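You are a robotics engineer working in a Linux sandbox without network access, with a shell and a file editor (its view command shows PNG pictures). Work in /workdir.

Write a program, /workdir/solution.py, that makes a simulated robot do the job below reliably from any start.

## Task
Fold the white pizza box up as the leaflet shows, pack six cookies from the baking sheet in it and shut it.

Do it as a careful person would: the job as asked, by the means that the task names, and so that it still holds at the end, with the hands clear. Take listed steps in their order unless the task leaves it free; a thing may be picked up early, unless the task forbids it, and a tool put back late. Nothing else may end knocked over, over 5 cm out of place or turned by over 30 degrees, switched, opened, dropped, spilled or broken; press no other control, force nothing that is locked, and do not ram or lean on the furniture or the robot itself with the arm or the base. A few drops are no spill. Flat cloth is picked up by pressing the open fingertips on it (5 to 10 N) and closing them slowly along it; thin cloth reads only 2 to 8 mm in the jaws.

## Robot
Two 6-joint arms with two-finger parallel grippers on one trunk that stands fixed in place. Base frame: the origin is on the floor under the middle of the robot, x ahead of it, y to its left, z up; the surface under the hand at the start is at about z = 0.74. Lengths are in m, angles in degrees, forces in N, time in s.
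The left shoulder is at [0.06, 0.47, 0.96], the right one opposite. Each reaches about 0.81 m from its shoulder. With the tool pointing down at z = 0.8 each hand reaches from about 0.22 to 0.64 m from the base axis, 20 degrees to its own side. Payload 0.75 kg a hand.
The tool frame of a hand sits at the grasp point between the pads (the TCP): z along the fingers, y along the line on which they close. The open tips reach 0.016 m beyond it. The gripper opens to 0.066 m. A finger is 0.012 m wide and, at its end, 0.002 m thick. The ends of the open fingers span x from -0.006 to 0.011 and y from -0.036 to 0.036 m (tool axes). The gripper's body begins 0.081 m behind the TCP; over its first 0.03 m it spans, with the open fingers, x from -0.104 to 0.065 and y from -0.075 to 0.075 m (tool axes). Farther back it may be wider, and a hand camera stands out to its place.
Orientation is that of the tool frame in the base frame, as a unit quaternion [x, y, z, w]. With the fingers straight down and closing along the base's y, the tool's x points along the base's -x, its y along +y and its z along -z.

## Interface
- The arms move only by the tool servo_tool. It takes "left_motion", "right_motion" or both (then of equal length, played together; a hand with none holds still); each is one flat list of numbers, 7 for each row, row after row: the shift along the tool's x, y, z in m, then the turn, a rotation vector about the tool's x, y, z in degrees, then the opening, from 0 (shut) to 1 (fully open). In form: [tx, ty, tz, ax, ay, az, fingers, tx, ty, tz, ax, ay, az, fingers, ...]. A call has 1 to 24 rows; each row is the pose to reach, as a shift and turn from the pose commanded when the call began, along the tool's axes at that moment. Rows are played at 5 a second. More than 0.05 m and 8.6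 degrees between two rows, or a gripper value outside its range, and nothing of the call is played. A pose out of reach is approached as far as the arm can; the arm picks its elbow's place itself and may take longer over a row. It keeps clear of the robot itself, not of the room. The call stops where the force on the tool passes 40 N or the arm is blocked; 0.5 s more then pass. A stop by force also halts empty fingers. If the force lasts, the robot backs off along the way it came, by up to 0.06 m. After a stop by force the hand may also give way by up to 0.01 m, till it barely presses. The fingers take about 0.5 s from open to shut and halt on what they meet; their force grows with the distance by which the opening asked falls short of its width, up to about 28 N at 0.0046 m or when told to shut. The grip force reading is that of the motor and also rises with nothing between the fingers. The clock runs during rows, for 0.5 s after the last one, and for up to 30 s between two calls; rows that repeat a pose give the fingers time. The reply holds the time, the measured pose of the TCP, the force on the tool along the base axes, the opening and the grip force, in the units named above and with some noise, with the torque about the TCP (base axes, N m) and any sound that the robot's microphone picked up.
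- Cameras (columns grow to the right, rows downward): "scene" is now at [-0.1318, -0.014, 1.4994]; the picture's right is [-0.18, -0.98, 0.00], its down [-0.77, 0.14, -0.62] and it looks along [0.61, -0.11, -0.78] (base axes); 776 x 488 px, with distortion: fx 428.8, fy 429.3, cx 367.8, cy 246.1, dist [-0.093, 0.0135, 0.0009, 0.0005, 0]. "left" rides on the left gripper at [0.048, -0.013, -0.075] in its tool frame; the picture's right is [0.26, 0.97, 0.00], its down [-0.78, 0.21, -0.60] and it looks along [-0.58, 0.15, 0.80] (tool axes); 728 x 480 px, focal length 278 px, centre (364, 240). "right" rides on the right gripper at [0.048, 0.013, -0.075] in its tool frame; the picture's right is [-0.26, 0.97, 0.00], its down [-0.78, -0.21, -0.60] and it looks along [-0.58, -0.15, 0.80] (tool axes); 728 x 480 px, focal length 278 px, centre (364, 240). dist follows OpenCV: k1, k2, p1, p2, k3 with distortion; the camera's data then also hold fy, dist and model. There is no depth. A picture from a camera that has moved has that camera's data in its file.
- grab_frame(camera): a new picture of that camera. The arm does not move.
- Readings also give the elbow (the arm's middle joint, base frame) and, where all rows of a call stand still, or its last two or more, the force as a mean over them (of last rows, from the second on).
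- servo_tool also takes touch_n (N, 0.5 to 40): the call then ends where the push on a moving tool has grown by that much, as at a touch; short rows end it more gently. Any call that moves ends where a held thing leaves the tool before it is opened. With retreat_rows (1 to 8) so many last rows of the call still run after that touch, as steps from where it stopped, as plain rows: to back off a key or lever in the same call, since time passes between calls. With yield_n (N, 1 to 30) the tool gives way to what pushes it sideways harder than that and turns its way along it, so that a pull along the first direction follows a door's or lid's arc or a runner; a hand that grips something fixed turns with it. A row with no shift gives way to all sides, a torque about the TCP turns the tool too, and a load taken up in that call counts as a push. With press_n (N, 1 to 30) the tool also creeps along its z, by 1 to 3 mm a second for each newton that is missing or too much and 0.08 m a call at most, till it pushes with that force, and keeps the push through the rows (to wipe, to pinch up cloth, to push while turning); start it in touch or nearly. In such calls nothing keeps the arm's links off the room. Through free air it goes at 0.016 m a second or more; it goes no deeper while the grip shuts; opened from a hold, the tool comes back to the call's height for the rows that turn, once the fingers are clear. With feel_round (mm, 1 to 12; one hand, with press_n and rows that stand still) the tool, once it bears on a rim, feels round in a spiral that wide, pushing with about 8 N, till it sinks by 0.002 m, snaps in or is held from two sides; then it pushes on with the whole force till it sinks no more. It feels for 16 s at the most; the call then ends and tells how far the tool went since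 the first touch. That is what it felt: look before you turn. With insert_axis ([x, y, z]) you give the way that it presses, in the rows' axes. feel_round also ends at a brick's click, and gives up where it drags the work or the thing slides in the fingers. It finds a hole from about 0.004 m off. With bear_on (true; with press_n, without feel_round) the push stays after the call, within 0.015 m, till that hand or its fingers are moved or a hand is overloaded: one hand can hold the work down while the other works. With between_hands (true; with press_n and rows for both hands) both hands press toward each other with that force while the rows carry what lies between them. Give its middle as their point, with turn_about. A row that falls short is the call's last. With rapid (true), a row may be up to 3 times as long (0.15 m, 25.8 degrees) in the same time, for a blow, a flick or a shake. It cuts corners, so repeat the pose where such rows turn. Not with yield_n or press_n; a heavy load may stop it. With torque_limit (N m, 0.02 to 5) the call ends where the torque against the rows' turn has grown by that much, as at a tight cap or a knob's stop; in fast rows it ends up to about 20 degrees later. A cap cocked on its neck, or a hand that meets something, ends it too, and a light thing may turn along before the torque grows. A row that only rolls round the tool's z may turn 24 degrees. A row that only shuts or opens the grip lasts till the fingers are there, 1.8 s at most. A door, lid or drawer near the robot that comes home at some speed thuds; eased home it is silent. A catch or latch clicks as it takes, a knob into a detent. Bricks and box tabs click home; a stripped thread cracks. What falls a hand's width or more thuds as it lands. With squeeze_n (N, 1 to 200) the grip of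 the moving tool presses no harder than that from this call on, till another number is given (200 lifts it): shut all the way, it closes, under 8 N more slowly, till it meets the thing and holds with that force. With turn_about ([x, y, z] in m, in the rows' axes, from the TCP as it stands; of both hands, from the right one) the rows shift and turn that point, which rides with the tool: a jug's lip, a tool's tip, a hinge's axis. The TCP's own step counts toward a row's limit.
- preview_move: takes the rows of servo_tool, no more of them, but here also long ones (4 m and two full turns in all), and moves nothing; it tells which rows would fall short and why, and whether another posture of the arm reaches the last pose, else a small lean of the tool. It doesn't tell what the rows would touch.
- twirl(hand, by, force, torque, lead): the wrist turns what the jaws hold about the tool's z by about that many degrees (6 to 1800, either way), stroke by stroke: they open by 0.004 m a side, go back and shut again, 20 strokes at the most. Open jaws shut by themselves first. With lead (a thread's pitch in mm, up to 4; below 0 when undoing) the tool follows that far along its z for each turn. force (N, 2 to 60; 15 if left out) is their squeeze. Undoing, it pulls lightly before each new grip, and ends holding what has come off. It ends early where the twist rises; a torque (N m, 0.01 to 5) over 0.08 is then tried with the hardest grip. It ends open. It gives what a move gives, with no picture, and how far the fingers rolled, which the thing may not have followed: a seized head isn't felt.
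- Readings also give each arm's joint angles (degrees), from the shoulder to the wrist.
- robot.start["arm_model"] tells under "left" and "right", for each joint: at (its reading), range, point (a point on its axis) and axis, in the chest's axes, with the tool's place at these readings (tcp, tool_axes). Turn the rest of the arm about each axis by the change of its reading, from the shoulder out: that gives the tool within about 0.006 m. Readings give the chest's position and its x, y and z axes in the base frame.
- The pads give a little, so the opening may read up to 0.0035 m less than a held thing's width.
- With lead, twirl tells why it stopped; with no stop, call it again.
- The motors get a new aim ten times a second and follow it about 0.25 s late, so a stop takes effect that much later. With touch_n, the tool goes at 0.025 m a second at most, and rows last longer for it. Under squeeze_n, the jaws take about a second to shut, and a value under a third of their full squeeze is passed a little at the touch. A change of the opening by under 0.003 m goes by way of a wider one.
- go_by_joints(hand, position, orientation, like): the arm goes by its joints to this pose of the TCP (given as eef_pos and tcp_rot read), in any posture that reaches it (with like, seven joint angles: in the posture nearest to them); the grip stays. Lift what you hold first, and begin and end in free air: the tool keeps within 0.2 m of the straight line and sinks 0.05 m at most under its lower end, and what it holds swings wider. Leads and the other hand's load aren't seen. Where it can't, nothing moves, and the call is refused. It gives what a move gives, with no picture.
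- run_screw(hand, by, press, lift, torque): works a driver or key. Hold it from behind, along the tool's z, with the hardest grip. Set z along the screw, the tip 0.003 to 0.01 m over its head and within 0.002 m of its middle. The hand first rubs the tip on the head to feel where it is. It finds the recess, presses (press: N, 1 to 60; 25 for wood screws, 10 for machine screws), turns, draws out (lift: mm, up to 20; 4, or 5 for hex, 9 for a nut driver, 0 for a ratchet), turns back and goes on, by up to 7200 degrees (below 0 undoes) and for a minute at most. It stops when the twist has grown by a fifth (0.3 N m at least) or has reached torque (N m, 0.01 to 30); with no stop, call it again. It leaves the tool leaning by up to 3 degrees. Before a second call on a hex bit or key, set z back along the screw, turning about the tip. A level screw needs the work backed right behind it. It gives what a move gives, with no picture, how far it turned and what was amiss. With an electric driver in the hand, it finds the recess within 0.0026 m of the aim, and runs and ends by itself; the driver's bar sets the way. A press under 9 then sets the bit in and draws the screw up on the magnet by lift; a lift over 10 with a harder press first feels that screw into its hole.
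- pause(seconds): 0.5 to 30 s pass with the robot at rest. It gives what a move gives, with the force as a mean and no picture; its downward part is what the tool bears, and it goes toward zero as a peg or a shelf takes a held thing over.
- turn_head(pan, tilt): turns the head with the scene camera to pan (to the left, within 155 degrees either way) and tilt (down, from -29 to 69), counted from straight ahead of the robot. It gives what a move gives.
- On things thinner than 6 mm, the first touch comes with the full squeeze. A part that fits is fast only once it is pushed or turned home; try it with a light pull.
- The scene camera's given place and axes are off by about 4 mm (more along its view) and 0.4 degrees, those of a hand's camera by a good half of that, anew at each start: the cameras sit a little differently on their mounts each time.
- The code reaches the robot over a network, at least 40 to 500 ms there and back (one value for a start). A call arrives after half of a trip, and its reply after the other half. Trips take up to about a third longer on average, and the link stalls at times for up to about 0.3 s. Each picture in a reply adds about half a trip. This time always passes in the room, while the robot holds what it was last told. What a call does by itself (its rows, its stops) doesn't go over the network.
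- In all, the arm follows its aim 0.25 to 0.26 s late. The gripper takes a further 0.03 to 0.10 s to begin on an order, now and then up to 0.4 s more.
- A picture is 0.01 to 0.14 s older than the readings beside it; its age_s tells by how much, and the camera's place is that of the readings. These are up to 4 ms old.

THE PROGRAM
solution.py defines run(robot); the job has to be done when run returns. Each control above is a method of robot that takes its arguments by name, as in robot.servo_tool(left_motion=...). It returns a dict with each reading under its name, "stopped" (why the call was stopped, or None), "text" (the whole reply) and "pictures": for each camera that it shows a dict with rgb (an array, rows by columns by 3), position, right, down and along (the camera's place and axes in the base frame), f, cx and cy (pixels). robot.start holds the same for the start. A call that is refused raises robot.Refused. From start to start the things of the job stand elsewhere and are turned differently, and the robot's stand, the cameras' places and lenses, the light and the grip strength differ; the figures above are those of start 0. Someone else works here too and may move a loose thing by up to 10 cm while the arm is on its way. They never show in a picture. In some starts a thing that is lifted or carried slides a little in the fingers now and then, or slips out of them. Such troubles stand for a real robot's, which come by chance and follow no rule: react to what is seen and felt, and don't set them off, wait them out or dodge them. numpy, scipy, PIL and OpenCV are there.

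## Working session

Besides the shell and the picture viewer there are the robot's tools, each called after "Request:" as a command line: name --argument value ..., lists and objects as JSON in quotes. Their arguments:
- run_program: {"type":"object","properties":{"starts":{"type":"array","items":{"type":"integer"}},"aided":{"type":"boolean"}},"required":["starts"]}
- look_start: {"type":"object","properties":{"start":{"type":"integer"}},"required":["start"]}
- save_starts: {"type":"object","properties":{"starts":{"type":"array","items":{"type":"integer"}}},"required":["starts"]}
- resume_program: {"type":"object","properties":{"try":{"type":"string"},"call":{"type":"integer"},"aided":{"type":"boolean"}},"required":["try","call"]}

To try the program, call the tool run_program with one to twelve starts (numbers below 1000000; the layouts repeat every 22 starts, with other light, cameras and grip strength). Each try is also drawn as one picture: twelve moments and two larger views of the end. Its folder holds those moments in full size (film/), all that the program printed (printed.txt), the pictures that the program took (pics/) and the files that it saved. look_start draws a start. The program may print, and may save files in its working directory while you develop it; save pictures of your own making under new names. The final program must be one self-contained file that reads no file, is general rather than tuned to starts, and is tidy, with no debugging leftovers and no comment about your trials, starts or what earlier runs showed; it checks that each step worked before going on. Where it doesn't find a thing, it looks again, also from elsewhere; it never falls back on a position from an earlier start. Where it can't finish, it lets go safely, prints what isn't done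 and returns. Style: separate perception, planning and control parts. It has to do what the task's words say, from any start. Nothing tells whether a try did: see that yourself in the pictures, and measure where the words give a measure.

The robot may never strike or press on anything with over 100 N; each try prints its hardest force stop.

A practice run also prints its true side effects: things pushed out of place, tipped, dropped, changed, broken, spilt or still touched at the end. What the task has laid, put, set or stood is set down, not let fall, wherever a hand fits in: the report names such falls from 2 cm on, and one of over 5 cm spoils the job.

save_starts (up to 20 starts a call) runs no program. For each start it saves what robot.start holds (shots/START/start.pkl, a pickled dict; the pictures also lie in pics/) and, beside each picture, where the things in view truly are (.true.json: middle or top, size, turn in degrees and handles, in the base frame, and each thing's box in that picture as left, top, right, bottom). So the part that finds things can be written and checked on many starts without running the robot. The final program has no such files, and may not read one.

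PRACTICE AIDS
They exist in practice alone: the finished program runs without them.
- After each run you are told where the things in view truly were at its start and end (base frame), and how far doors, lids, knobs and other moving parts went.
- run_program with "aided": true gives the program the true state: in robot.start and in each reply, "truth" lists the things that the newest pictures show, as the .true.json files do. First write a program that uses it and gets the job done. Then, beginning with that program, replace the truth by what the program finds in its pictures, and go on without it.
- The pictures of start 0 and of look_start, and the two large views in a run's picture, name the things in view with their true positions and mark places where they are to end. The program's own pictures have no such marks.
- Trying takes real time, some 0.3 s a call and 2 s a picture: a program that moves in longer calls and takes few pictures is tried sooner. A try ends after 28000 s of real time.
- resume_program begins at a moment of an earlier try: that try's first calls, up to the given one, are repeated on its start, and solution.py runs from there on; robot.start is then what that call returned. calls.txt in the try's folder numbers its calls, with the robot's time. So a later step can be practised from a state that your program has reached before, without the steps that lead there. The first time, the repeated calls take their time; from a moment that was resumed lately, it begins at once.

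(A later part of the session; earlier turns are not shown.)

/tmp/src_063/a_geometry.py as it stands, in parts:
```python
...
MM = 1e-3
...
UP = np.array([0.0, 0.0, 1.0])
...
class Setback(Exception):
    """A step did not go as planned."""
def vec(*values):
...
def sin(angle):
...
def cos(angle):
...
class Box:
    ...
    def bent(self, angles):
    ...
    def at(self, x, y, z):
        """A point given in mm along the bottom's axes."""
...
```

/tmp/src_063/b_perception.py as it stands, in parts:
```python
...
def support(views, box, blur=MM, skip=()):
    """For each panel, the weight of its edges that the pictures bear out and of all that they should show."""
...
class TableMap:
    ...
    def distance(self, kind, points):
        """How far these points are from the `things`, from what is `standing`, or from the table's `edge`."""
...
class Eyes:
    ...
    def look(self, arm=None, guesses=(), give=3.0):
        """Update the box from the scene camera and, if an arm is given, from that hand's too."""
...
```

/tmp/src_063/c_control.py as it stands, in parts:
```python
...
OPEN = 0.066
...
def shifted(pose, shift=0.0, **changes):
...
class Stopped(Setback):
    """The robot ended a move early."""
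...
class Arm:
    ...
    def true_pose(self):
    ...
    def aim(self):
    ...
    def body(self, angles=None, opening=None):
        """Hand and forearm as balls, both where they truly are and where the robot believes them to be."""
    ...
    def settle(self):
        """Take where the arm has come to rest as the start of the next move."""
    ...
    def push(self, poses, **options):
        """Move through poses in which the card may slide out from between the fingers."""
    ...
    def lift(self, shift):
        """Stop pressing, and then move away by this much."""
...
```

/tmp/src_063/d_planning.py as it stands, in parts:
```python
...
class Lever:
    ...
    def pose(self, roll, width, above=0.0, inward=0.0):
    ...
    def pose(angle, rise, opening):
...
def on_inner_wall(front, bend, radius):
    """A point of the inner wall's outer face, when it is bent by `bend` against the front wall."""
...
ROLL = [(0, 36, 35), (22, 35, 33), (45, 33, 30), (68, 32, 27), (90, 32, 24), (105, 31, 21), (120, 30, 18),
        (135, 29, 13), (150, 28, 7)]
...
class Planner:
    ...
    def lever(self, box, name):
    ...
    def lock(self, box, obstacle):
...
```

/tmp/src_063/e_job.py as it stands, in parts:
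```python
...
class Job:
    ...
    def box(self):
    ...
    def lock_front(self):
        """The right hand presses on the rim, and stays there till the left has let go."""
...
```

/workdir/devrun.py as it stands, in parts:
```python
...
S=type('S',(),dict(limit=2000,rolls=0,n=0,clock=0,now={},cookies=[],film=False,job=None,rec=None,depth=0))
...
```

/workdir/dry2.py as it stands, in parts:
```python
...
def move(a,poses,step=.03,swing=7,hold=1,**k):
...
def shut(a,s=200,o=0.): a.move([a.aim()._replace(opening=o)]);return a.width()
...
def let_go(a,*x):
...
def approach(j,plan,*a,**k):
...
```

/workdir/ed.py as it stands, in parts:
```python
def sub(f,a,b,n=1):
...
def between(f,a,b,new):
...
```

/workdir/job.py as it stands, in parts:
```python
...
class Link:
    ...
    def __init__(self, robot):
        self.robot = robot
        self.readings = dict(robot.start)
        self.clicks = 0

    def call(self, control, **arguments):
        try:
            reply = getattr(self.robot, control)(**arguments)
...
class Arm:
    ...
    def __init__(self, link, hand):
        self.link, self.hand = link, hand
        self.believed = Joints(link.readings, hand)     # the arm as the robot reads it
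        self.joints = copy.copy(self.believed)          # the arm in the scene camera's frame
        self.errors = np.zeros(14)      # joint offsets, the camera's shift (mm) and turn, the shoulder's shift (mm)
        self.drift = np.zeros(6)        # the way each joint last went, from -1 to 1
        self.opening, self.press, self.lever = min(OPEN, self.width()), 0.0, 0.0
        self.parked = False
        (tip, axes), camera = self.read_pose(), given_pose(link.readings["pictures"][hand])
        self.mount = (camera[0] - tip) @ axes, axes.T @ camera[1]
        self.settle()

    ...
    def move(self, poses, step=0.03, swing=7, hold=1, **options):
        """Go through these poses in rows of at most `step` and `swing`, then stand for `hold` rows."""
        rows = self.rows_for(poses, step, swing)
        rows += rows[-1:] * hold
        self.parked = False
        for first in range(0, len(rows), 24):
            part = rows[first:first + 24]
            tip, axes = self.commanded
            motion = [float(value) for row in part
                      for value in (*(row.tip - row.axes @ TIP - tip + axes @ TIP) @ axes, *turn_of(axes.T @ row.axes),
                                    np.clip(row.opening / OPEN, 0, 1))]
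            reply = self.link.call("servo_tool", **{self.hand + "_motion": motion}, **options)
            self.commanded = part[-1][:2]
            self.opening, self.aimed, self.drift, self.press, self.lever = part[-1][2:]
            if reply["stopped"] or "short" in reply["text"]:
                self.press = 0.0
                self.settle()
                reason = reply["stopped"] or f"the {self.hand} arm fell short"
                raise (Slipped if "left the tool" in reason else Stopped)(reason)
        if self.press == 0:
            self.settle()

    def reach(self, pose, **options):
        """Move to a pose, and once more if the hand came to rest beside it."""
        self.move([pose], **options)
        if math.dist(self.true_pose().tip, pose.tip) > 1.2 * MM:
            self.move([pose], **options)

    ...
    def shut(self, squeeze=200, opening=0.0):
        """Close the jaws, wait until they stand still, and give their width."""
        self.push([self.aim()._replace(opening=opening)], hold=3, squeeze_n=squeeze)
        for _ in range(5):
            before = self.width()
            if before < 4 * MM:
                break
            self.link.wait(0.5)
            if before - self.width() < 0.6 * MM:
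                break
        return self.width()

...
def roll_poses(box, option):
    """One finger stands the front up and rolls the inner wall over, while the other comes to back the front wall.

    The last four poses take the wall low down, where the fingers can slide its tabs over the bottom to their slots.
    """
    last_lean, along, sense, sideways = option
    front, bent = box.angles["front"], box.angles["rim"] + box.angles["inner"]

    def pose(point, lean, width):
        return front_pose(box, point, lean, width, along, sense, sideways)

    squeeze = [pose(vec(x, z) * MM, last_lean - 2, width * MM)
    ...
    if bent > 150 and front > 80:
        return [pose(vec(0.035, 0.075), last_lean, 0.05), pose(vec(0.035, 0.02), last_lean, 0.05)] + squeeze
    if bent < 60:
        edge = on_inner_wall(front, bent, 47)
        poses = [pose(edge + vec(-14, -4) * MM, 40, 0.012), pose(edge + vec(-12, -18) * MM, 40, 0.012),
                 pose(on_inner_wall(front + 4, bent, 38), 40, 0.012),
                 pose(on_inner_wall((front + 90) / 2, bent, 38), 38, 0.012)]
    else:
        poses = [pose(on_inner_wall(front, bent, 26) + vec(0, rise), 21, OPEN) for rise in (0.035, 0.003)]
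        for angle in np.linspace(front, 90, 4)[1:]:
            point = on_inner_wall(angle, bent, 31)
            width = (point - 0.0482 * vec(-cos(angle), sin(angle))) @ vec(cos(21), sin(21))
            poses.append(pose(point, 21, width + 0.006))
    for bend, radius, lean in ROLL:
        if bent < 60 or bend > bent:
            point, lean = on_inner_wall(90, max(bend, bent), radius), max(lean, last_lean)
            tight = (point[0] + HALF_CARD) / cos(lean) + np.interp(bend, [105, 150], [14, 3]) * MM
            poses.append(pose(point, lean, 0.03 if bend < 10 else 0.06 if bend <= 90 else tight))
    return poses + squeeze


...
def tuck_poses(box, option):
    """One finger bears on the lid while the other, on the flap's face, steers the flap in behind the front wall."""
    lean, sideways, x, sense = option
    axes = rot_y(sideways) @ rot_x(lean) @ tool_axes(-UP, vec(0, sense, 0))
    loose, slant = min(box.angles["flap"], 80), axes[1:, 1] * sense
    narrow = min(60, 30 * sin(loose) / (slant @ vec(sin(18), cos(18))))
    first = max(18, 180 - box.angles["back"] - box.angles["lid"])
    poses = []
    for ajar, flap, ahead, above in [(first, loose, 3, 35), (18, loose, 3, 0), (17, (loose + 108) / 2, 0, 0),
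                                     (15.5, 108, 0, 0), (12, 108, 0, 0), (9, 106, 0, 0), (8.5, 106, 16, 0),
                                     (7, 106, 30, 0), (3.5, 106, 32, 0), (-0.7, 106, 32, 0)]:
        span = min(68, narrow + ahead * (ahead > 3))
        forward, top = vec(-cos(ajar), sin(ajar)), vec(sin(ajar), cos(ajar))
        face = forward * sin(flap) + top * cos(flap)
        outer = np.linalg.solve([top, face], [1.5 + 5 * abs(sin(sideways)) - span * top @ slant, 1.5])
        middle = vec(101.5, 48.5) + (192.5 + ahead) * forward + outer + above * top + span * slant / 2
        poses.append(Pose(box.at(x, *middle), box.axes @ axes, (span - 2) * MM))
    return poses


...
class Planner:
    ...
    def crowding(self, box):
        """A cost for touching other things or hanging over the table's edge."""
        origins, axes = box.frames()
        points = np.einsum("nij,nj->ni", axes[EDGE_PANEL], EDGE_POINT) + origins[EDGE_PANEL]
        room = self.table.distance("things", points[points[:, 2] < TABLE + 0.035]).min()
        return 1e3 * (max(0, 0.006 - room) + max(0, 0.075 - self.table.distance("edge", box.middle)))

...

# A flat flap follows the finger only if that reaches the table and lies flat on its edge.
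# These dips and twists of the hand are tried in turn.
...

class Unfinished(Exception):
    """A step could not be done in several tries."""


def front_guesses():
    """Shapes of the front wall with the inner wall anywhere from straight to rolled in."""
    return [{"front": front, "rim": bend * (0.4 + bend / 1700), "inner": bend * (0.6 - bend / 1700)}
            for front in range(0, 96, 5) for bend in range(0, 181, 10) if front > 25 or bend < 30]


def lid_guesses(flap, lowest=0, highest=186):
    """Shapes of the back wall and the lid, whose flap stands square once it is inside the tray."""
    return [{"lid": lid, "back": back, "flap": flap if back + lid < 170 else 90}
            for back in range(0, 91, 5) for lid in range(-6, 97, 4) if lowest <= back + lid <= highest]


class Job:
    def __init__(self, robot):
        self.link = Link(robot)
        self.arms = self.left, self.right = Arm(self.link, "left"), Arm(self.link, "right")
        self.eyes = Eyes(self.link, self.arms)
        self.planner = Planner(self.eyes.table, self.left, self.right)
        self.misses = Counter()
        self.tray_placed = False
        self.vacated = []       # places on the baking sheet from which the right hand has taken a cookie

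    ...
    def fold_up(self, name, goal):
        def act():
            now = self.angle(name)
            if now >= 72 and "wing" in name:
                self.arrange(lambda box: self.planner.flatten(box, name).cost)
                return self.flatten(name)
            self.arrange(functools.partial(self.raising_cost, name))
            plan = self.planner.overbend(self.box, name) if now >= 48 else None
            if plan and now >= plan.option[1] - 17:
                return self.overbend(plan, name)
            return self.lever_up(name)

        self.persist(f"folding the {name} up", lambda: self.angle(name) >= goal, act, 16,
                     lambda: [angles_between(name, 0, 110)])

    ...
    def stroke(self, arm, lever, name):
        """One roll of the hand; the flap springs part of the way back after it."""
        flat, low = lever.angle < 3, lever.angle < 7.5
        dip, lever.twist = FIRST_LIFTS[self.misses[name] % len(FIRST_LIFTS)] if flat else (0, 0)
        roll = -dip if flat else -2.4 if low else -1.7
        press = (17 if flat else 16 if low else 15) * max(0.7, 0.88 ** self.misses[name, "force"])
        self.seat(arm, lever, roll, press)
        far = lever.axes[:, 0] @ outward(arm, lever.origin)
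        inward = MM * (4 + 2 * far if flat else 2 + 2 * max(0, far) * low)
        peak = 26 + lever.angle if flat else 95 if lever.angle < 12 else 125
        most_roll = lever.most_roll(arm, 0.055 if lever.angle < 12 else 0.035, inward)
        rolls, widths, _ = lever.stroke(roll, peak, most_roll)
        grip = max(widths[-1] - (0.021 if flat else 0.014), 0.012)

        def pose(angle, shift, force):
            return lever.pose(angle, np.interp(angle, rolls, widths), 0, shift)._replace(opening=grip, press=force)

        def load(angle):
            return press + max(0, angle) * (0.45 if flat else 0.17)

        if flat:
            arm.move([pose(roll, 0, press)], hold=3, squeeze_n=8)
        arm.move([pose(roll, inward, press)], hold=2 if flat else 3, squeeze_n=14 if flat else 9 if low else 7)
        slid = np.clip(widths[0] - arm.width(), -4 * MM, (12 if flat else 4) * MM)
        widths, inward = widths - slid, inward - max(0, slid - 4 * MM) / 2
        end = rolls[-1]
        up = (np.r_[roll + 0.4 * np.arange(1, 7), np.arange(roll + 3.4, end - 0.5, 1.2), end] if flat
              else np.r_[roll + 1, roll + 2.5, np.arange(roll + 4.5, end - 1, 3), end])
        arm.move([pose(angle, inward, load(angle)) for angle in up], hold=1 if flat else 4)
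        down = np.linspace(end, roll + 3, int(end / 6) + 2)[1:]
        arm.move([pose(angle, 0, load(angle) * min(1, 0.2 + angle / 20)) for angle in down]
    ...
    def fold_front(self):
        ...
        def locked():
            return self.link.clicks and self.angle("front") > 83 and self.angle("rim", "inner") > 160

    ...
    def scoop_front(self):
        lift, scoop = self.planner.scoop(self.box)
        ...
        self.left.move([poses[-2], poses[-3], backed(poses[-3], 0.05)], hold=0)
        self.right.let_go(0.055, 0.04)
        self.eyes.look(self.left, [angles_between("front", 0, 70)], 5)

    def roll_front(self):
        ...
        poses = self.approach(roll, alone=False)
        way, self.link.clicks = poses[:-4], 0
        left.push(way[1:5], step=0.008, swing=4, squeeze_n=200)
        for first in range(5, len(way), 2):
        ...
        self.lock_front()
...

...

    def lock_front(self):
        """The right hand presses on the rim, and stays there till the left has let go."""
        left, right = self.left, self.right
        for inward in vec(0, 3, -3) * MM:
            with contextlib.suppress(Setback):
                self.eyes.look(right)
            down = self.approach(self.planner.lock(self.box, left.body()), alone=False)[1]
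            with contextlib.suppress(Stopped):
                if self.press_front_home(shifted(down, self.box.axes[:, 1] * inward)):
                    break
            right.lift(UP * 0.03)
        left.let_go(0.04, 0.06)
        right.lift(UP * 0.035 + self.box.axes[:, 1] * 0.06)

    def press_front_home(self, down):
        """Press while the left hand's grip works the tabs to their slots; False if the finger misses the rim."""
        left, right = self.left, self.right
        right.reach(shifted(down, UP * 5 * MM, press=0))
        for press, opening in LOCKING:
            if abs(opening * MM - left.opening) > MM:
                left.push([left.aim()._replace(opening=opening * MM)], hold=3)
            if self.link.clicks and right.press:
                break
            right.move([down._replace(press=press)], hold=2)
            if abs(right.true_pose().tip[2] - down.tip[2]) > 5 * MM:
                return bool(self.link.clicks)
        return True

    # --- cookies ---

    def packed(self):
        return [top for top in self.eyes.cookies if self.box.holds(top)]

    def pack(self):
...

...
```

View /workdir/runs/064_start73/film.png

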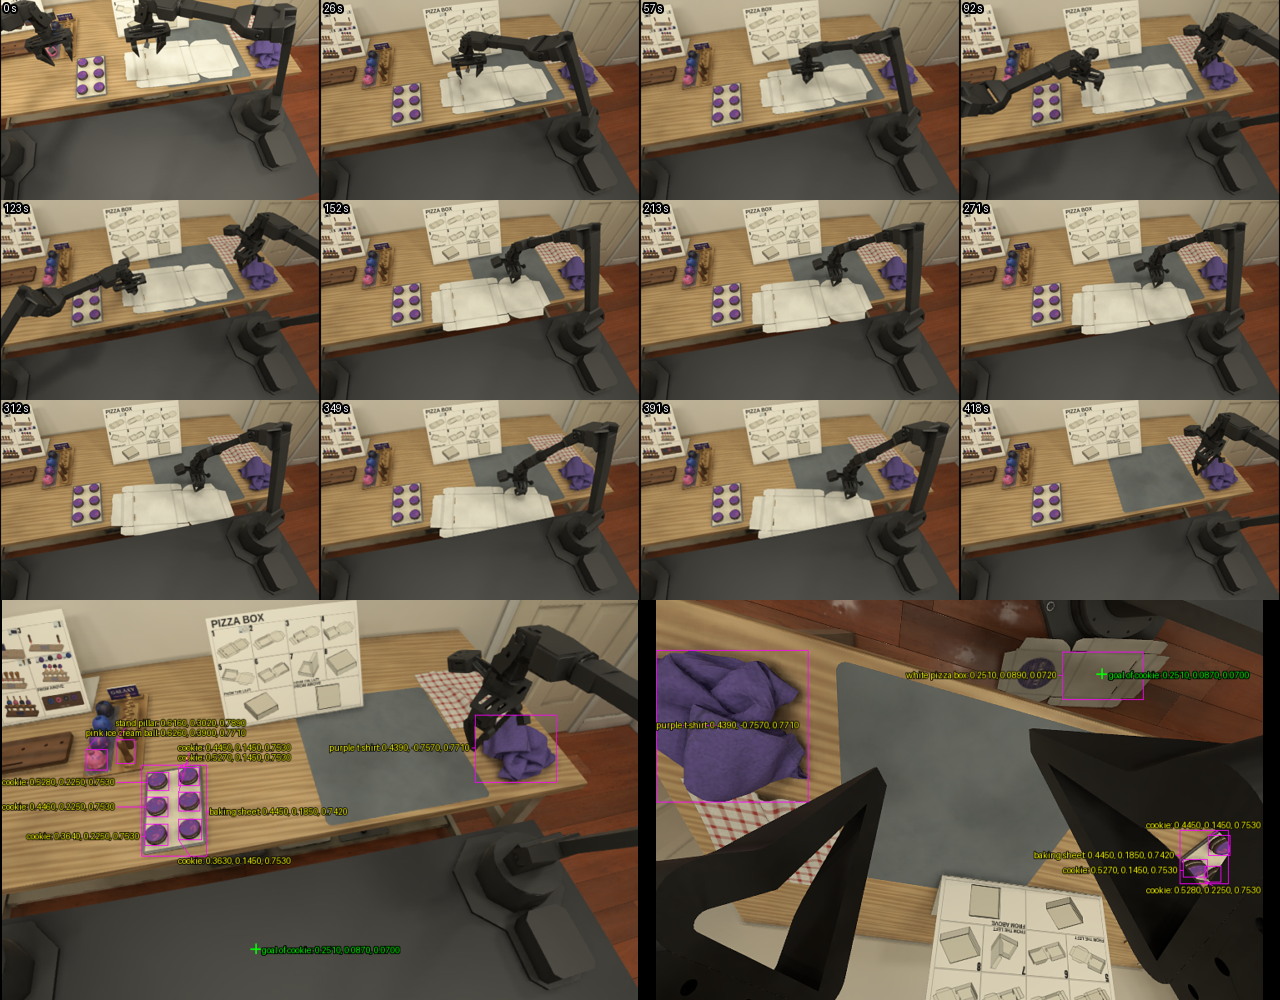

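```bash
cd /workdir && grep -v "^ *[0-9]* *L w" runs/064_start73/log.txt | sed -n '20,75p' | cut -c1-150; grep -n "class TableMap" -A62 src/b_perception.py
```

```text
  57 ## calibrating the left arm
  66  look#28 m0.88 (465,-189,178)[-3 4 0] | 
  66  sight l [-3 6 1][-3.7 5.6 1.6] [0.0 0.0 0.0 0.0 0.0 0.0 0.0 0.0]
  71  look#31 m0.88 (465,-189,178)[-3 4 0] | 
  83  look#35 m0.88 (465,-189,178)[-3 4 0] | 
  83  sight l [2 -2 0][-0.3 0.2 -0.1] [-2.5 -0.6 1.2 6.7 0.2 -0.5 -0.8 2.4]
  95  look#39 m0.88 (465,-189,178)[-3 4 0] | 
  95  sight l [-0 2 2][-0.5 0.5 0.1] [-2.5 0.0 -0.1 6.8 0.7 -0.5 -0.4 4.9]
 107  look#43 m0.87 (465,-189,178)[-3 4 0] | 
 107  sight l [-1 1 -1][-0.1 -0.6 -0.2] [-2.4 -0.8 1.2 7.2 0.4 -0.4 3.5 4.3]
 107 ## touching down with the left hand
 107  plan lean l ((40,-128,1.5),20,180) c1
 116  sight l [-1 0 1][-0.3 -0.1 -0.1] [-2.3 -0.2 0.2 6.8 0.7 -0.4 1.4 6.2]
 116  look#48l m0.86 (465,-189,178)[-3 4 0] | [-1 0 1][-0.3 -0.1 -0.1]
 122  tap l -0.6 [-5 10 18]
 122     [-2.2 -1.0 1.6 6.8 -0.1 -0.3 0.4 1.0 0.7 0.1 0.0 0.0 3.0 5.4]
 123  plan both_ends r ((0,80,1.5),0,180) c1
 132  look#55r m0.87 (467,-194,178)[-2 4 -0] | [-0 -0 -0][-0.0 -0.0 0.1]
 142  look#60r m0.85 (383,-135,177)[-3 3 0] | 
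 142  plan lever r (llw,0.04,-1) c9
 149  look#63r m0.86 (383,-135,177)[-3 3 0] | [-1 0 -1][0.0 -0.0 -0.1]
 149  look#65r m0.86 (383,-135,177)[-3 3 0] | [-0 0 -1][-0.0 -0.0 -0.1]
 159   seat rise 1.0 F24
 168 T llw 0.04 -1 dip3.6 tw0 S14 inNone inwNone N17 w55 #78  4.2/w55 9.2/w54 12.4/w54
 171  look#81r m0.85 (379,-135,177)[-2 4 -0] | [-0 -0 -1][-0.0 -0.1 -0.1]
 179   seat rise 0.4 F19
 189 T llw 0.04 -1 dip3.6 tw0 S14 inNone inwNone N17 w56 #94  4.7/w55 9.7/w55 12.7/w55
 191  look#97r m0.86 (372,-136,176)[-3 4 0] | [-0 0 -0][-0.0 -0.0 -0.0]
 200   seat rise 0.3 F25
 210 T llw 0.04 -1 dip3.6 tw-3 S14 inNone inwNone N17 w57 #110  5.6/w57 10.0/w57 13.8/w56
 212  look#113r m0.85 (370,-136,176)[-3 4 -0] | [-0 0 -0][-0.0 -0.1 -0.0]
 221   seat rise 0.8 F24
 230 T llw 0.04 -1 dip3.6 tw3 S14 inNone inwNone N17 w55 #126  4.8/w55 9.5/w54 13.0/w54
 233  look#129r m0.84 (365,-136,175)[-3 4 0] | [-0 -0 -0][-0.0 -0.0 0.0]
 240   seat rise 1.1 F23
 249 T llw 0.04 -1 dip3.6 tw-6 S14 inNone inwNone N17 w56 #141  4.8/w55 9.8/w55 12.7/w55
 251  look#144r m0.86 (361,-136,174)[-3 4 0] | [-0 -0 -0][-0.0 -0.0 -0.0]
 259   seat rise 1.0 F23
 269 T llw 0.04 -1 dip3.6 tw0 S14 in12 inwNone N17 w45 #156  4.4/w45 8.4/w44 12.6/w44
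 271  look#159r m0.85 (357,-135,173)[-3 4 -0] | [0 0 -0][0.0 -0.1 -0.0]
 279   seat rise 0.0 F26
 289 T llw 0.04 -1 dip3.6 tw0 S14 in7 inwNone N17 w39 #172  5.6/w40 8.8/w39 13.5/w39
 291  look#175r m0.85 (352,-133,172)[-3 4 -0] | [-0 -0 -0][0.0 -0.1 -0.0]
 300   seat rise -0.2 F18
 309 T llw 0.04 -1 dip3.6 tw0 S14 inNone inw2 N17 w58 #188  6.1/w57 10.9/w57 14.3/w57
 312  look#191r m0.83 (351,-133,172)[-3 4 -0] | [0 -0 -0][-0.0 -0.1 -0.0]
 319   seat rise 2.7 F23
 328 T llw 0.04 -1 dip5.5 tw0 S14 inNone inwNone N17 w41 #203  2.0/w40 5.3/w40 1.0/w38
 331  look#206r m0.85 (339,-131,170)[-2 3 0] | [-0 0 -0][0.0 -0.0 -0.0]
 339   seat rise 0.9 F25
 348 T llw 0.04 -1 dip3.6 tw0 S20 inNone inwNone N22 w52 #219  5.3/w50 9.3/w49 12.6/w49
 351  look#222r m0.84 (329,-129,168)[-3 4 0] | [-0 0 -0][0.0 -0.0 -0.0]
 359   seat rise -0.1 F26
 368 T llw 0.04 -1 dip3.6 tw0 S10 inNone inwNone N17 w56 #235  6.7/w55 11.4/w55 14.7/w55
 371  look#238r m0.84 (323,-127,168)[-2 4 -0] | [0 0 -0][-0.0 -0.1 -0.0]
 380   seat rise 0.2 F25
357:class TableMap:
358-    """Where the table is, and what lies or stands on it besides the box."""
359-
360-    CELL = 4 * MM
361-    CORNER = vec(0.16, -0.8)
362-
363-    def __init__(self):
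364-        self.grid = np.dstack([np.mgrid[:170, :380].transpose(1, 2, 0) * self.CELL + self.CORNER,
365-                               np.full((170, 380), TABLE)])
366-        self.table, self.things, self.standing = np.zeros((3, 170, 380), bool)
367-        self.distances = {}
368-
369-    def update(self, view, box, white, arms, cookies):
370-        hidden = np.zeros(view.clear.shape, np.uint8)
371-        for name in NAMES:
372-            outline = np.rint(view.project(box.corners(name))[0]).astype(np.int32)
373-            cv2.fillConvexPoly(hidden, outline, 1)
374-            cv2.polylines(hidden, [outline], True, 1, 7)
375-        pixels, depths = view.project(arms[:, :3])
376-        for pixel, radius in zip(np.rint(pixels).astype(int), arms[:, 3] / depths * view.focal):
377-            cv2.circle(hidden, tuple(pixel.tolist()), int(radius * 1.5) + 3, 1, -1)
378-        pixels = view.project(self.grid)[0]
379-        seen = sample(view.clear * (1 - hidden), pixels) > 0.9
380-        colours = sample(view.rgb, pixels) / white + 1e-3
381-        red, green, blue = np.moveaxis(colours, -1, 0)
382-        wood = (green > 0.72 * red) & (blue < 0.85 * red) & (blue < 0.9 * green) & (red > 0.45)
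383-        mat = (green > 0.97 * red) & (blue < 1.3 * green) & (green > 0.35) & (green < 0.75)
384-        block = np.ones((3, 3))
385-        things = cv2.morphologyEx((seen & (pale(colours) | purple(colours))).astype(np.uint8), cv2.MORPH_OPEN,
386-                                  np.ones((2, 2)))
387-        things = cv2.morphologyEx(things, cv2.MORPH_CLOSE, block, iterations=3) > 0
388-        standing = cv2.blur((seen & pale(colours) & (green > 0.92 * red)).astype(np.float32), (9, 9)) > 0.7
389-        standing = cv2.dilate(cv2.morphologyEx(standing.astype(np.uint8), cv2.MORPH_OPEN, block, iterations=2),
390-                              block, iterations=2) > 0
391-        for cookie in cookies:
392-            standing &= np.linalg.norm(self.grid[..., :2] - cookie[:2], axis=2) > 0.08
393-        self.table |= seen & (wood | mat)
394-        self.things = np.where(seen, things, self.things)
395-        self.standing |= standing & things
396-        under = np.zeros(self.table.shape, np.uint8)
397-        for name in ("bottom", "lid") if box.angles["back"] < 3 else ("bottom",):
398-            cv2.fillConvexPoly(under, np.rint(self.cells(box.corners(name))[:, ::-1]).astype(np.int32), 1)
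399-        self.things &= under == 0
400-        support = cv2.morphologyEx((self.table | self.things).astype(np.uint8), cv2.MORPH_OPEN, block)
401-        self.distances = {"things": self.distance_to(self.things),
402-                          "standing": self.distance_to(self.standing),
403-                          "edge": self.near_edge(support > 0, seen)}
404-
405-    def cells(self, points):
406-        return (points[..., :2] - self.CORNER) / self.CELL
407-
408-    def distance_to(self, mask):
409-        """Distance to the marked cells, below zero within them."""
410-        outside, inside = (cv2.distanceTransform(m.astype(np.uint8), cv2.DIST_L2, 3) for m in (~mask, mask))
411-        return np.clip(outside - inside, -200, 200) * self.CELL
412-
413-    def near_edge(self, support, seen):
414-        """Distance beyond a straight line along the nearest cells that are known to be table."""
415-        first = np.where(support.any(0), support.argmax(0), len(support))
416-        columns = np.flatnonzero((np.abs(self.grid[0, :, 1]) < 0.5) & (first < 70))
417-        if len(columns) < 20:
418-            return self.grid[..., 0] - 0.25
419-        line = least_squares(lambda k: k[0] + k[1] * self.grid[0, columns, 1] - first[columns],
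```

```bash
cd /workdir && grep -n "^class Eyes" -A150 src/b_perception.py
```

```text
474:class Eyes:
475-    """Takes the pictures, and keeps what is known of the box, the cookies, the table and the arms' errors."""
476-
477-    def __init__(self, link, arms):
478-        self.link, self.arms = link, arms
479-        self.table = TableMap()
480-        self.calibrations = {arm: Calibration(arm) for arm in arms}
481-        self.box = self.scene_pose = self.white = None
482-        self.cookies, self.strangers = [], []
483-
484-    def picture(self, camera):
485-        return self.link.call("grab_frame", camera=camera)["pictures"][camera]
486-
487-    def hand_view(self, arm):
488-        picture = self.picture(arm.hand)
489-        angles = arm.angles(picture)
490-        return View(picture, *arm.camera_pose(angles, arm.errors), (2 * MM, 0.3)), angles
491-
492-    def find_blank(self):
493-        """Search the table for the flat blank, and set the scene camera's place by it."""
494-        picture = self.picture("scene")
495-        view = View(picture, *given_pose(picture), (4 * MM, 0.4))
496-        places = search_box(view, Box(0.4, -0.1, 0), 0.3, range(0, 360, 3), count=5)
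497-        seen = locate([view], places, {}, ())
498-        if seen.match < 0.65 or support(seen.views, seen.box)[1].sum() < 120:
499-            return False
500-        view = seen.views[0]
501-        self.box, _ = fit_box([view], seen.box, {}, vec(1, 1) * MM)
502-        self.scene_pose = view.position, view.axes
503-        self.white = card_colour(view, self.box)
504-        discs = self.discs_on_table(view)
505-        self.cookies = [disc.top for disc in discs if disc.on_white > 0.12]
506-        self.strangers = [disc.top for disc in discs if disc.on_white <= 0.12]
507-        self.chart(view)
508-        return True
509-
510-    def chart(self, view):
511-        bodies = np.concatenate([arm.outline() for arm in self.arms])
512-        self.table.update(view, self.box, self.white, bodies, self.cookies)
513-
514-    def look(self, arm=None, guesses=(), give=3.0):
515-        """Update the box from the scene camera and, if an arm is given, from that hand's too."""
516-        views = [View(self.picture("scene"), *self.scene_pose, (0.5 * MM, 0.03))]
517-        if arm:
518-            view, angles = self.hand_view(arm)
519-            views.append(view)
520-        seen = track(views, self.box, guesses, give)
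521-        if seen.match < 0.45:
522-            raise Setback("the box does not look as expected")
523-        for name in (name for options in guesses if len(options[0]) == 1 for name in options[0]):
524-            if seen.spread[name] > 4:
525-                raise Setback(f"the {name} cannot be seen")
526-        self.box = seen.box
527-        self.chart(seen.views[0])
528-        if arm and bears_out(seen.views[1], seen.box, 25, 0.5):
529-            self.calibrations[arm].sight(angles, seen.views[1])
530-        return seen
531-
532-    def discs_on_table(self, view):
533-        centre = vec(0.45, self.box.y + 0.2, TABLE + 4 * MM + COOKIE_HEIGHT)
534-        return [disc for disc in find_discs(view, self.white, centre, 0.42, 2 * MM) if disc.filled > 0.55]
535-
536-    def count_cookies(self, view):
537-        """The cookies' tops: discs on the sheet's paper, in the box, or dropped where no other disc lay."""
538-        def dropped(disc):
539-            return (disc.filled > 0.8 and self.box.y - 0.15 < disc.top[1] < 0.4 and disc.top[0] < 0.62
540-                    and all(math.dist(disc.top, other) > 0.07 for other in self.strangers))
541-
542-        self.cookies = [disc.top for disc in self.discs_on_table(view)
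543-                        if disc.on_white > 0.12 or self.box.holds(disc.top) or dropped(disc)]
544-
545-    def cookies_near(self, view, top, span):
546-        """Cookie tops that a hand camera shows round this place, the nearest first."""
547-        white = self.white * np.percentile(view.rgb[::4, ::4, 1], 95) / self.white[1]
548-        discs = find_discs(view, white, top, span)
549-        return sorted((disc.top for disc in discs), key=lambda seen: math.dist(seen, top))
550-
551-    def sight(self, arm):
552-        """Learn the errors of an arm that may still be far off, from where its camera sees the flat blank."""
553-        (view, angles), calibration = self.hand_view(arm), self.calibrations[arm]
554-        view.slack = 0.02, 3
555-        doubt = 0.3 ** len(calibration.sights)
556-        spread = np.r_[1.5, 1.2, 1.5, 2, 2, 3.5, np.zeros(8)] * doubt
557-        trials = []
558-        for change in np.random.default_rng(0).normal(size=(int(20 + 250 * doubt), 14)) * spread:
559-            trial = copy.copy(view)
560-            trial.position, trial.axes = arm.camera_pose(angles, arm.errors + change)
561-            trials.append(trial)
562-        trials = sorted(trials, key=lambda trial: -merit([trial], self.box, 4 * MM))[:4]
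563-        for trial in trials:
564-            fit_box([trial], self.box, {}, vec(9, 6, 4, 3, 2, 1, 1) * MM, play=(1e-5, 1e-5, 1e-3))
565-        view = max(trials, key=lambda trial: merit([trial], self.box))
566-        if bears_out(view, self.box, 35, 0.65):
567-            calibration.sight(angles, view)
```

```bash
cd /workdir && : > variant.py && cat > /tmp/e1.py <<'EOF'
from ed import *
# 1 stops
sub('c','''        self.clicks = 0

    def call''','''        self.clicks = 0
        self.arms = []

    def call''')
sub('c','''        self.link, self.hand = link, hand
''','''        self.link, self.hand = link, hand
        link.arms.append(self)
''')
between('c','''            if reply["stopped"] or "short" in reply["text"]:''','''        if self.press == 0:
            self.settle()

    def reach''','''            if reply["stopped"]:
                self.recover()
                raise (Slipped if "left the tool" in reply["stopped"] else Stopped)(reply["stopped"])
            if "short" in reply["text"]:
                self.press = 0.0
                self.settle()
                raise Stopped(f"the {self.hand} arm fell short")
''')
sub('c','''    def reach(self, pose''','''    def recover(self):
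        """A stop leaves both arms held up where they stand; the other one takes up its push again."""
        presses = [(arm, arm.press) for arm in self.link.arms if arm is not self and arm.press]
        for arm in self.link.arms:
            arm.press, arm.drift = 0.0, vec(0, -1, 0, 0, 0, 0)
            arm.settle()
        for arm, press in presses:
            with contextlib.suppress(Setback):
                arm.move([arm.aim()._replace(press=press)])

    def reach(self, pose''')
# 2 lock
between('e','# A flat flap follows','class Unfinished','''# A flat flap follows the finger only if that reaches the table and lies flat on its edge. These are tried in turn:
# the hand's dip and twist, the pinning finger's distance from the crease (mm), the squeeze and the push (N).
FIRST_LIFTS = [(3.6, 0, 13, 14, 17), (3.6, 2, 9, 20, 21), (3.6, -2, 13, 14, 17), (3.6, 3, 20, 20, 21),
               (2.9, 0, 9, 14, 17), (3.6, -3, 9, 20, 21), (3.6, 1.3, 13, 14, 17)]

# Locking the front wall, step by step: the push on its rim, and the squeeze and opening of the jaws that hold it.
LOCKING = [(10, 9, 0), (18, 9, 0), (26, 9, 0), (27, 4, 0), (28, 4, 0.014)]


''')
between('e','''    """Shapes of the front wall with''','def lid_guesses','''    """Shapes in which the front wall may rest: leaning out with the inner wall loose, or upright and rolled in."""
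    loose = [(front, bend) for front in range(0, 76, 5) for bend in range(0, 141, 10) if front > 25 or bend < 30]
    return [{"front": front, "rim": bend * (0.4 + bend / 1700), "inner": bend * (0.6 - bend / 1700)}
            for front, bend in loose + list(itertools.product((85, 90, 95), (170, 180)))]


''')
sub('e','''        self.tray_placed = False
''','''        self.pressed_home = self.tray_placed = False
''')
sub('e','return self.link.clicks and self.angle("front") > 83','return self.pressed_home and self.angle("front") > 83')
sub('e','''        way, self.link.clicks = poses[:-4], 0
''','''        way, self.link.clicks, self.pressed_home = poses[:-4], 0, False
''')
sub('e','''        right.let_go(0.055, 0.04)
        self.eyes.box = self.box.bent({"front": 90''','''        right.let_go(0.055, 0.04)
        left.push([shifted(poses[-1], -UP * MM, opening=0)], step=0.004)
        self.eyes.box = self.box.bent({"front": 90''')
between('e','    def lock_front(self):','    # --- cookies ---','''    def lock_front(self):
        """The right hand presses the wall home by its rim, while the left keeps it shut."""
        left, right, rounds = self.left, self.right, 0
        for inward in vec(0, -2.5, 2.5, 0) * MM:
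            with contextlib.suppress(Setback):
                self.eyes.look(right)
            down = self.approach(self.planner.lock(self.box, left.body()), alone=False)[1]
            with contextlib.suppress(Stopped):
                self.pressed_home = self.press_front_home(shifted(down, self.box.axes[:, 1] * inward))
                rounds += 1
            if self.pressed_home:
                break
            left.shut()
            right.lift(UP * 0.03)
        self.pressed_home |= rounds >= 2
        right.lift(UP * 0.035 + self.box.axes[:, 1] * 0.06)
        left.let_go(0.04, 0.06)

    def press_front_home(self, down):
        """Press harder while the left hand's grip eases; True if the tabs are heard or felt to go into their slots."""
        left, right, grip, depths = self.left, self.right, None, []
        right.reach(shifted(down, UP * 5 * MM, press=0))
        for press, *eased in LOCKING:
            if eased != grip:
                squeeze, opening = grip = eased
                left.push([left.aim()._replace(opening=opening)], hold=2, squeeze_n=squeeze)
            right.push([down._replace(press=press)], hold=2)
            depths.append(down.tip[2] - right.true_pose().tip[2])
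            if not -5 * MM < depths[-1] < 8 * MM:
                raise Stopped("the finger missed the rim")
        return bool(self.link.clicks or depths[-1] > min(2.5 * MM, depths[1] + 2.3 * MM))

''')
# 4 re-roll
between('d','''        poses = [pose(on_inner_wall(front, bent, 26)''','''    for bend, radius, lean in ROLL:''','''        poses = []
        for angle in np.linspace(front - 12, 90, 4):
            gap = 3 + 20 * max(0, sin(65 - angle))
            outer = 28 * vec(-cos(angle), sin(angle)) - gap * vec(sin(angle), cos(angle))
            poses.append(pose((outer + 68 * vec(cos(25), sin(25))) * MM, 25, OPEN))
        point = on_inner_wall(90, bent, 31)
        poses = [shifted(poses[0], UP * 0.045), *poses, pose(point, 21, point[0] / cos(21) + 0.005)]
''')
sub('d','''    The last four poses take''','''    A wall that has been rolled before is stood up by the outer finger, so that it passes over the ears.
    The last four poses take''')
# 5 first lifts
sub('e','''        dip, lever.twist = FIRST_LIFTS[self.misses[name] % len(FIRST_LIFTS)] if flat else (0, 0)
        roll = -dip if flat else -2.4 if low else -1.7
        press = (17 if flat else 16 if low else 15) * max(0.7, 0.88 ** self.misses[name, "force"])
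''','''        dip, lever.twist, inset, squeeze, press = (FIRST_LIFTS[self.misses[name] % len(FIRST_LIFTS)] if flat else
                                                   (2.4, 0, 26, 9, 16) if low else (1.7, 0, 26, 7, 15))
        roll, lever.inset = -dip, min(lever.inset, inset * MM)
        press *= max(0.7, 0.88 ** self.misses[name, "force"])
''')
sub('e','squeeze_n=14 if flat else 9 if low else 7)','squeeze_n=squeeze)')
sub('e','>= goal, act, 16,','>= goal, act, 26,')
sub('d','''        return 1e3 * (max(0, 0.006 - room) + max(0, 0.075 - self.table.distance("edge", box.middle)))''',
'''        support = self.table.distance("edge", np.array([box.middle, box.at(0, 120, 0)])) + vec(0, 0.015)
        return 1e3 * (max(0, 0.006 - room) + max(0, 0.075 - support.min()))''')
EOF
PYTHONPATH=/workdir python3 /tmp/e1.py && python3 build.py && grep -n "def distance" -A8 src/b_perception.py | tail -12; cat dry2.py | head -70; cat lk; cat rl
```

```text
415-        first = np.where(support.any(0), support.argmax(0), len(support))
416-        columns = np.flatnonzero((np.abs(self.grid[0, :, 1]) < 0.5) & (first < 70))
--
423:    def distance(self, kind, points):
424-        """How far these points are from the `things`, from what is `standing`, or from the table's `edge`."""
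425-        cells = np.clip(np.rint(self.cells(points)), 0, vec(*self.table.shape) - 1).astype(int)
426-        return self.distances[kind][cells[..., 0], cells[..., 1]]
427-
428-
429-def given_pose(picture):
430-    axes = np.array([picture["right"], picture["down"], picture["along"]]).T
431-    return vec(*picture["position"]), Rotation.from_matrix(axes).as_matrix()
import sys,inspect;sys.path.insert(0,'/workdir')
from pt import *
import job
SN={v:k for k,v in SH.items()};OUT=[]
def move(a,poses,step=.03,swing=7,hold=1,**k):
    r=a.rows_for(poses,step,swing);x=r[-1];a.parked=False;a.commanded=x[:2];a.opening,a.aimed,a.drift,a.press,a.lever=x[2:];T[0]+=.2*(len(r)+hold)+.9
T=[0];rd=Arm.angles
Arm.move=move;Arm.angles=lambda a:a.aimed if hasattr(a,'aimed') else rd(a);Arm.width=lambda a:.066 if not hasattr(a,'opening') else .049 if a.opening>.03 else .008 if inspect.currentframe().f_back.f_back.f_code.co_name=='squeeze_front' else .002
def shut(a,s=200,o=0.): a.move([a.aim()._replace(opening=o)]);return a.width()
Arm.shut=shut;Link.call=lambda *a,**k:0;Eyes.hand_view=lambda *a:[None];Eyes.cookies_near=lambda e,v,top,s:[top];Eyes.count_cookies=lambda *a:0
Eyes.look=lambda e,*a,**k:Sighting(e.box,[None,None],{},1);Eyes.sight=lambda e,arm:e.calibrations[arm].sights.append(0);Calibration.tap=lambda c,h:c.taps.append(0)
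def after(name,fx):
    f=getattr(Job,name)
    def g(j,*a): r=f(j,*a);fx(j,*a);return r
    setattr(Job,name,g)
def bend(j,**k): j.eyes.box=j.box.bent({SH.get(n,n):v for n,v in k.items()})
after('stroke',lambda j,arm,l,n:bend(j,**{n:6 if l.angle<3 else 26 if l.angle<12 else .6*(l.stroke(-1.7,125,l.most_roll(arm,.035,.003))[2][-1]-14)}))
after('overbend',lambda j,p,n:bend(j,**{n:.6*p.option[2]}));after('flatten',lambda j,n:bend(j,**{n:95}));after('scoop_front',lambda j:bend(j,fw=43))
Job.press_front_home=lambda j,d:(j.right.move([d]),setattr(j.link,"clicks",2),True)[2]
lg=Arm.let_go
def let_go(a,*x):
    lg(a,*x);f=inspect.currentframe().f_back
    if 'swung' in f.f_locals: bend(f.f_locals['self'],**{f.f_locals['name']:87})
Arm.let_go=let_go
def mc(j,take,top,put,slot): j.eyes.cookies=[c for c in j.eyes.cookies if c is not top]+[slot];OUT.append(f'{"c" if j.box.holds(slot) else "S"}{take.arm.hand[0]}{take.option[0]}/{put.option[0]}'+(f'!{take.cost:.0f}/{put.cost:.0f}' if max(take.cost,put.cost)>10 else ''))
after('move_cookie',mc)
ap=Job.approach
def approach(j,plan,*a,**k):
    n=getattr(plan.build,'__name__','pin').replace('_poses','')
    if n!='both_ends' and(plan.cost>10 or plan.arm is j.left and n in('lever','overbend','ear','flatten')): OUT.append(f'{n}{plan.arm.hand[0].upper()}'+(f'!{plan.cost:.0f}' if plan.cost>10 else ''))
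    return ap(j,plan,*a,**k)
Job.approach=approach
ar=Job.arrange
def arrange(j,c):
    b=j.box;ar(j,c)
    if j.box is not b:
        OUT.append(f'({j.box.x*1e3:.0f},{j.box.y*1e3:.0f},{j.box.yaw:.0f})')
    if j.planner.crowding(j.box)>8: OUT.append(f'crowd!{j.planner.crowding(j.box):.0f}')
Job.arrange=arrange
pe=Job.persist
def persist(j,what,done,act,tries,*a):
    w=what.replace('folding the ','').rsplit(' ',1)[0]
    if w in SN or what[:4] in('shut','pack') or 'front wall' in what: OUT.append(SN.get(w,what[:4] if what[0]!='f' else 'fw'))
    if what[:4]=='shut': OUT.append(f'{j.planner.closing_cost(j.box):.0f}')
    pe(j,what,done,act,min(tries,10),*a)
Job.persist=persist
job.print=lambda s:OUT.append('['+s[-32:]+']') if s[:4]!='Done' and '['+s[-32:]+']' not in OUT[-3:] else 0
tk=Job.tuck_lid
def tuck(j,f): p=j.planner.tuck(j.box,j.right.body());b=j.planner.backstop(j.box,p.body(j.box,3));OUT.append(f'tuck{p.option}c{p.cost:.0f} bs{b.option}c{b.cost:.0f}'.replace(', ',','));tk(j,f)
Job.tuck_lid=tuck
rf=Job.roll_front
def roll(j): h,r,l=j.planner.roll(j.box);OUT.append(f'roll{r.option}c{h.cost:.0f}/{r.cost:.0f}/{l.cost:.0f}'.replace(', ',','));rf(j)
Job.roll_front=roll
def go(n):
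    st=pickle.load(open(f'/workdir/shots/{n}/start.pkl','rb'));TT=[t for cam in('scene','left','right') for t in json.load(open(f'/workdir/shots/{n}/pics/000_{cam}.true.json'))['things']];B=[t for t in TT if t['name']=='white pizza box'][0]
    st['left_force']=st['right_force']=[0,0,20]
    def find(e):
        c=st['pictures']['scene'];v=View(c,*nominal(c),(.004,.4));e.box=Box(*B['centre'][:2],B['yaw']%360);fit_box([v],e.box,{},vec(12,8,5,3,2,1,1)*MM,play=(1e-4,1e-4,.1));e.white=card_colour(v,e.box)
        e.cookies=[np.array(c)+UP*.008 for c in {tuple(t['centre']) for t in TT if t['name']=='cookie'}];e.table.update(v,e.box,e.white,np.zeros((0,4)),e.cookies);OUT.append(f'({e.box.x*1e3:.0f},{e.box.y*1e3:.0f},{e.box.yaw:.0f})');return True
    Eyes.find_blank=find
    class Rb: start=st
    OUT.clear();T[0]=0;t0=time.time();job.run(Rb);print(n,f'{time.time()-t0:.0f}s/{T[0]:.0f}s',' '.join(OUT),flush=True)
if __name__=='__main__':
    for n in sys.argv[1:]: go(n)
#!/bin/bash
# lk RUN_start nth nlines : lock film
f=/workdir/runs/$1/log.txt; t=$(grep -n "plan lock" $f | sed -n ${2:-1}p | cut -d: -f1); echo "== $1"; tail -n +$t $f | head -${3:-30} | sed -E 's/stopped in //; s/\(the readings.*//; s/; the commanded.*//; s/ ls=[0-9]+//; s/ rs=[0-9]+//; s/ [rl]fe=[0-9]+//g; s/\([0-9]+,-?[0-9]+,[0-9]+\) //; s/ #[0-9]+//; s/ +/ /g; s/\|.*//' | cut -c1-90
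#!/bin/bash
# rl RUN_start nth nlines
f=/workdir/runs/$1/log.txt; t=$(grep -n "> roll_front" $f | sed -n ${2:-1}p | cut -d: -f1); echo "== $1"; tail -n +$t $f | head -${3:-40} | grep -v "look#\|plan wall\|shut r" | sed -E 's/stopped in //; s/\(the readings.*//; s/; the commanded.*//; s/\([0-9]+,-?[0-9]+,[0-9]+\) //; s/ ls=[0-9]+//; s/ rs=[0-9]+//; s/ +/ /g' | cut -c1-110
```

```bash
cd /workdir && (python3 dry2.py 9 11 > /tmp/d1.txt 2>&1 & python3 dry2.py 5 7 > /tmp/d2.txt 2>&1; wait; cat /tmp/d1.txt /tmp/d2.txt | cut -c1-600); cat > variant.py <<'EOF'
if S.start in (41,):
    _tk=Job.tuck_lid
    def tk(j,f):
        if not getattr(S,'forced',0): S.forced=1;raise Setback('forced')
        _tk(j,f)
    Job.tuck_lid=tk
EOF
cmp solution.py devrun.py; rm -rf /tmp/src_065; cp -r src /tmp/src_065
```

```text
9 96s/967s (368,-261,191) ls rs (430,-246,180) lbe rbe lfe (400,-246,180) rfe fw (385,-276,190) (370,-216,150) roll(0,0.05,1,-30)c2/10/1 rollL!10 llw (385,-201,155) lf rlw (385,-246,190) (370,-231,180) pack cr0/0 cr5/0 Sl10/0 cr0/0 cr5/0 cr15/0!10/0 Sl0/0 cr0/0 shut 0 tuck(20,24,50,-1)c2 bs(10,0,90)c2
11 40s/1000s (446,-249,192) rs ls (400,-234,180) lbe rbe lfe rfe fw (385,-159,170) roll(0,0.05,1,-15)c2/6/1 llw lf rlw (475,-144,175) pack cr0/0 cr15/0 cr15/0 Sl0/0 cr0/0 Sl0/0 cr0/5 Sl0/0 cr0/0 shut 0 tuck(16,12,50,-1)c2 bs(10,0,-90)c1
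5 50s/950s (311,-299,203) ls (325,-224,203) rs (430,-209,180) lbe rbe lfe (370,-209,180) rfe fw (370,-224,180) (340,-149,180) roll(0,0.05,1,0)c2/1/1 llw (340,-119,175) lf rlw (430,-104,180) pack cr15/0 cr5/0 cr0/0 cl15/30 Sl0/0 cr15/0 cl0/15 shut 0 tuck(12,0,25,-1)c1 bs(10,0,-90)c1
7 39s/984s (468,-193,178) rs ls (400,-223,178) lbe rbe lfe (385,-238,180) rfe fw (370,-133,180) roll(0,0.05,1,0)c2/1/1 llw (385,-88,180) lf rlw (460,-88,180) pack cl0/15 cr0/0 cl0/15 cr0/0 cl0/15 cr0/0 cl15/30 cl20/35!0/17 cl0/15 shut 0 tuck(12,0,50,-1)c1 bs(10,0,-90)c1
```

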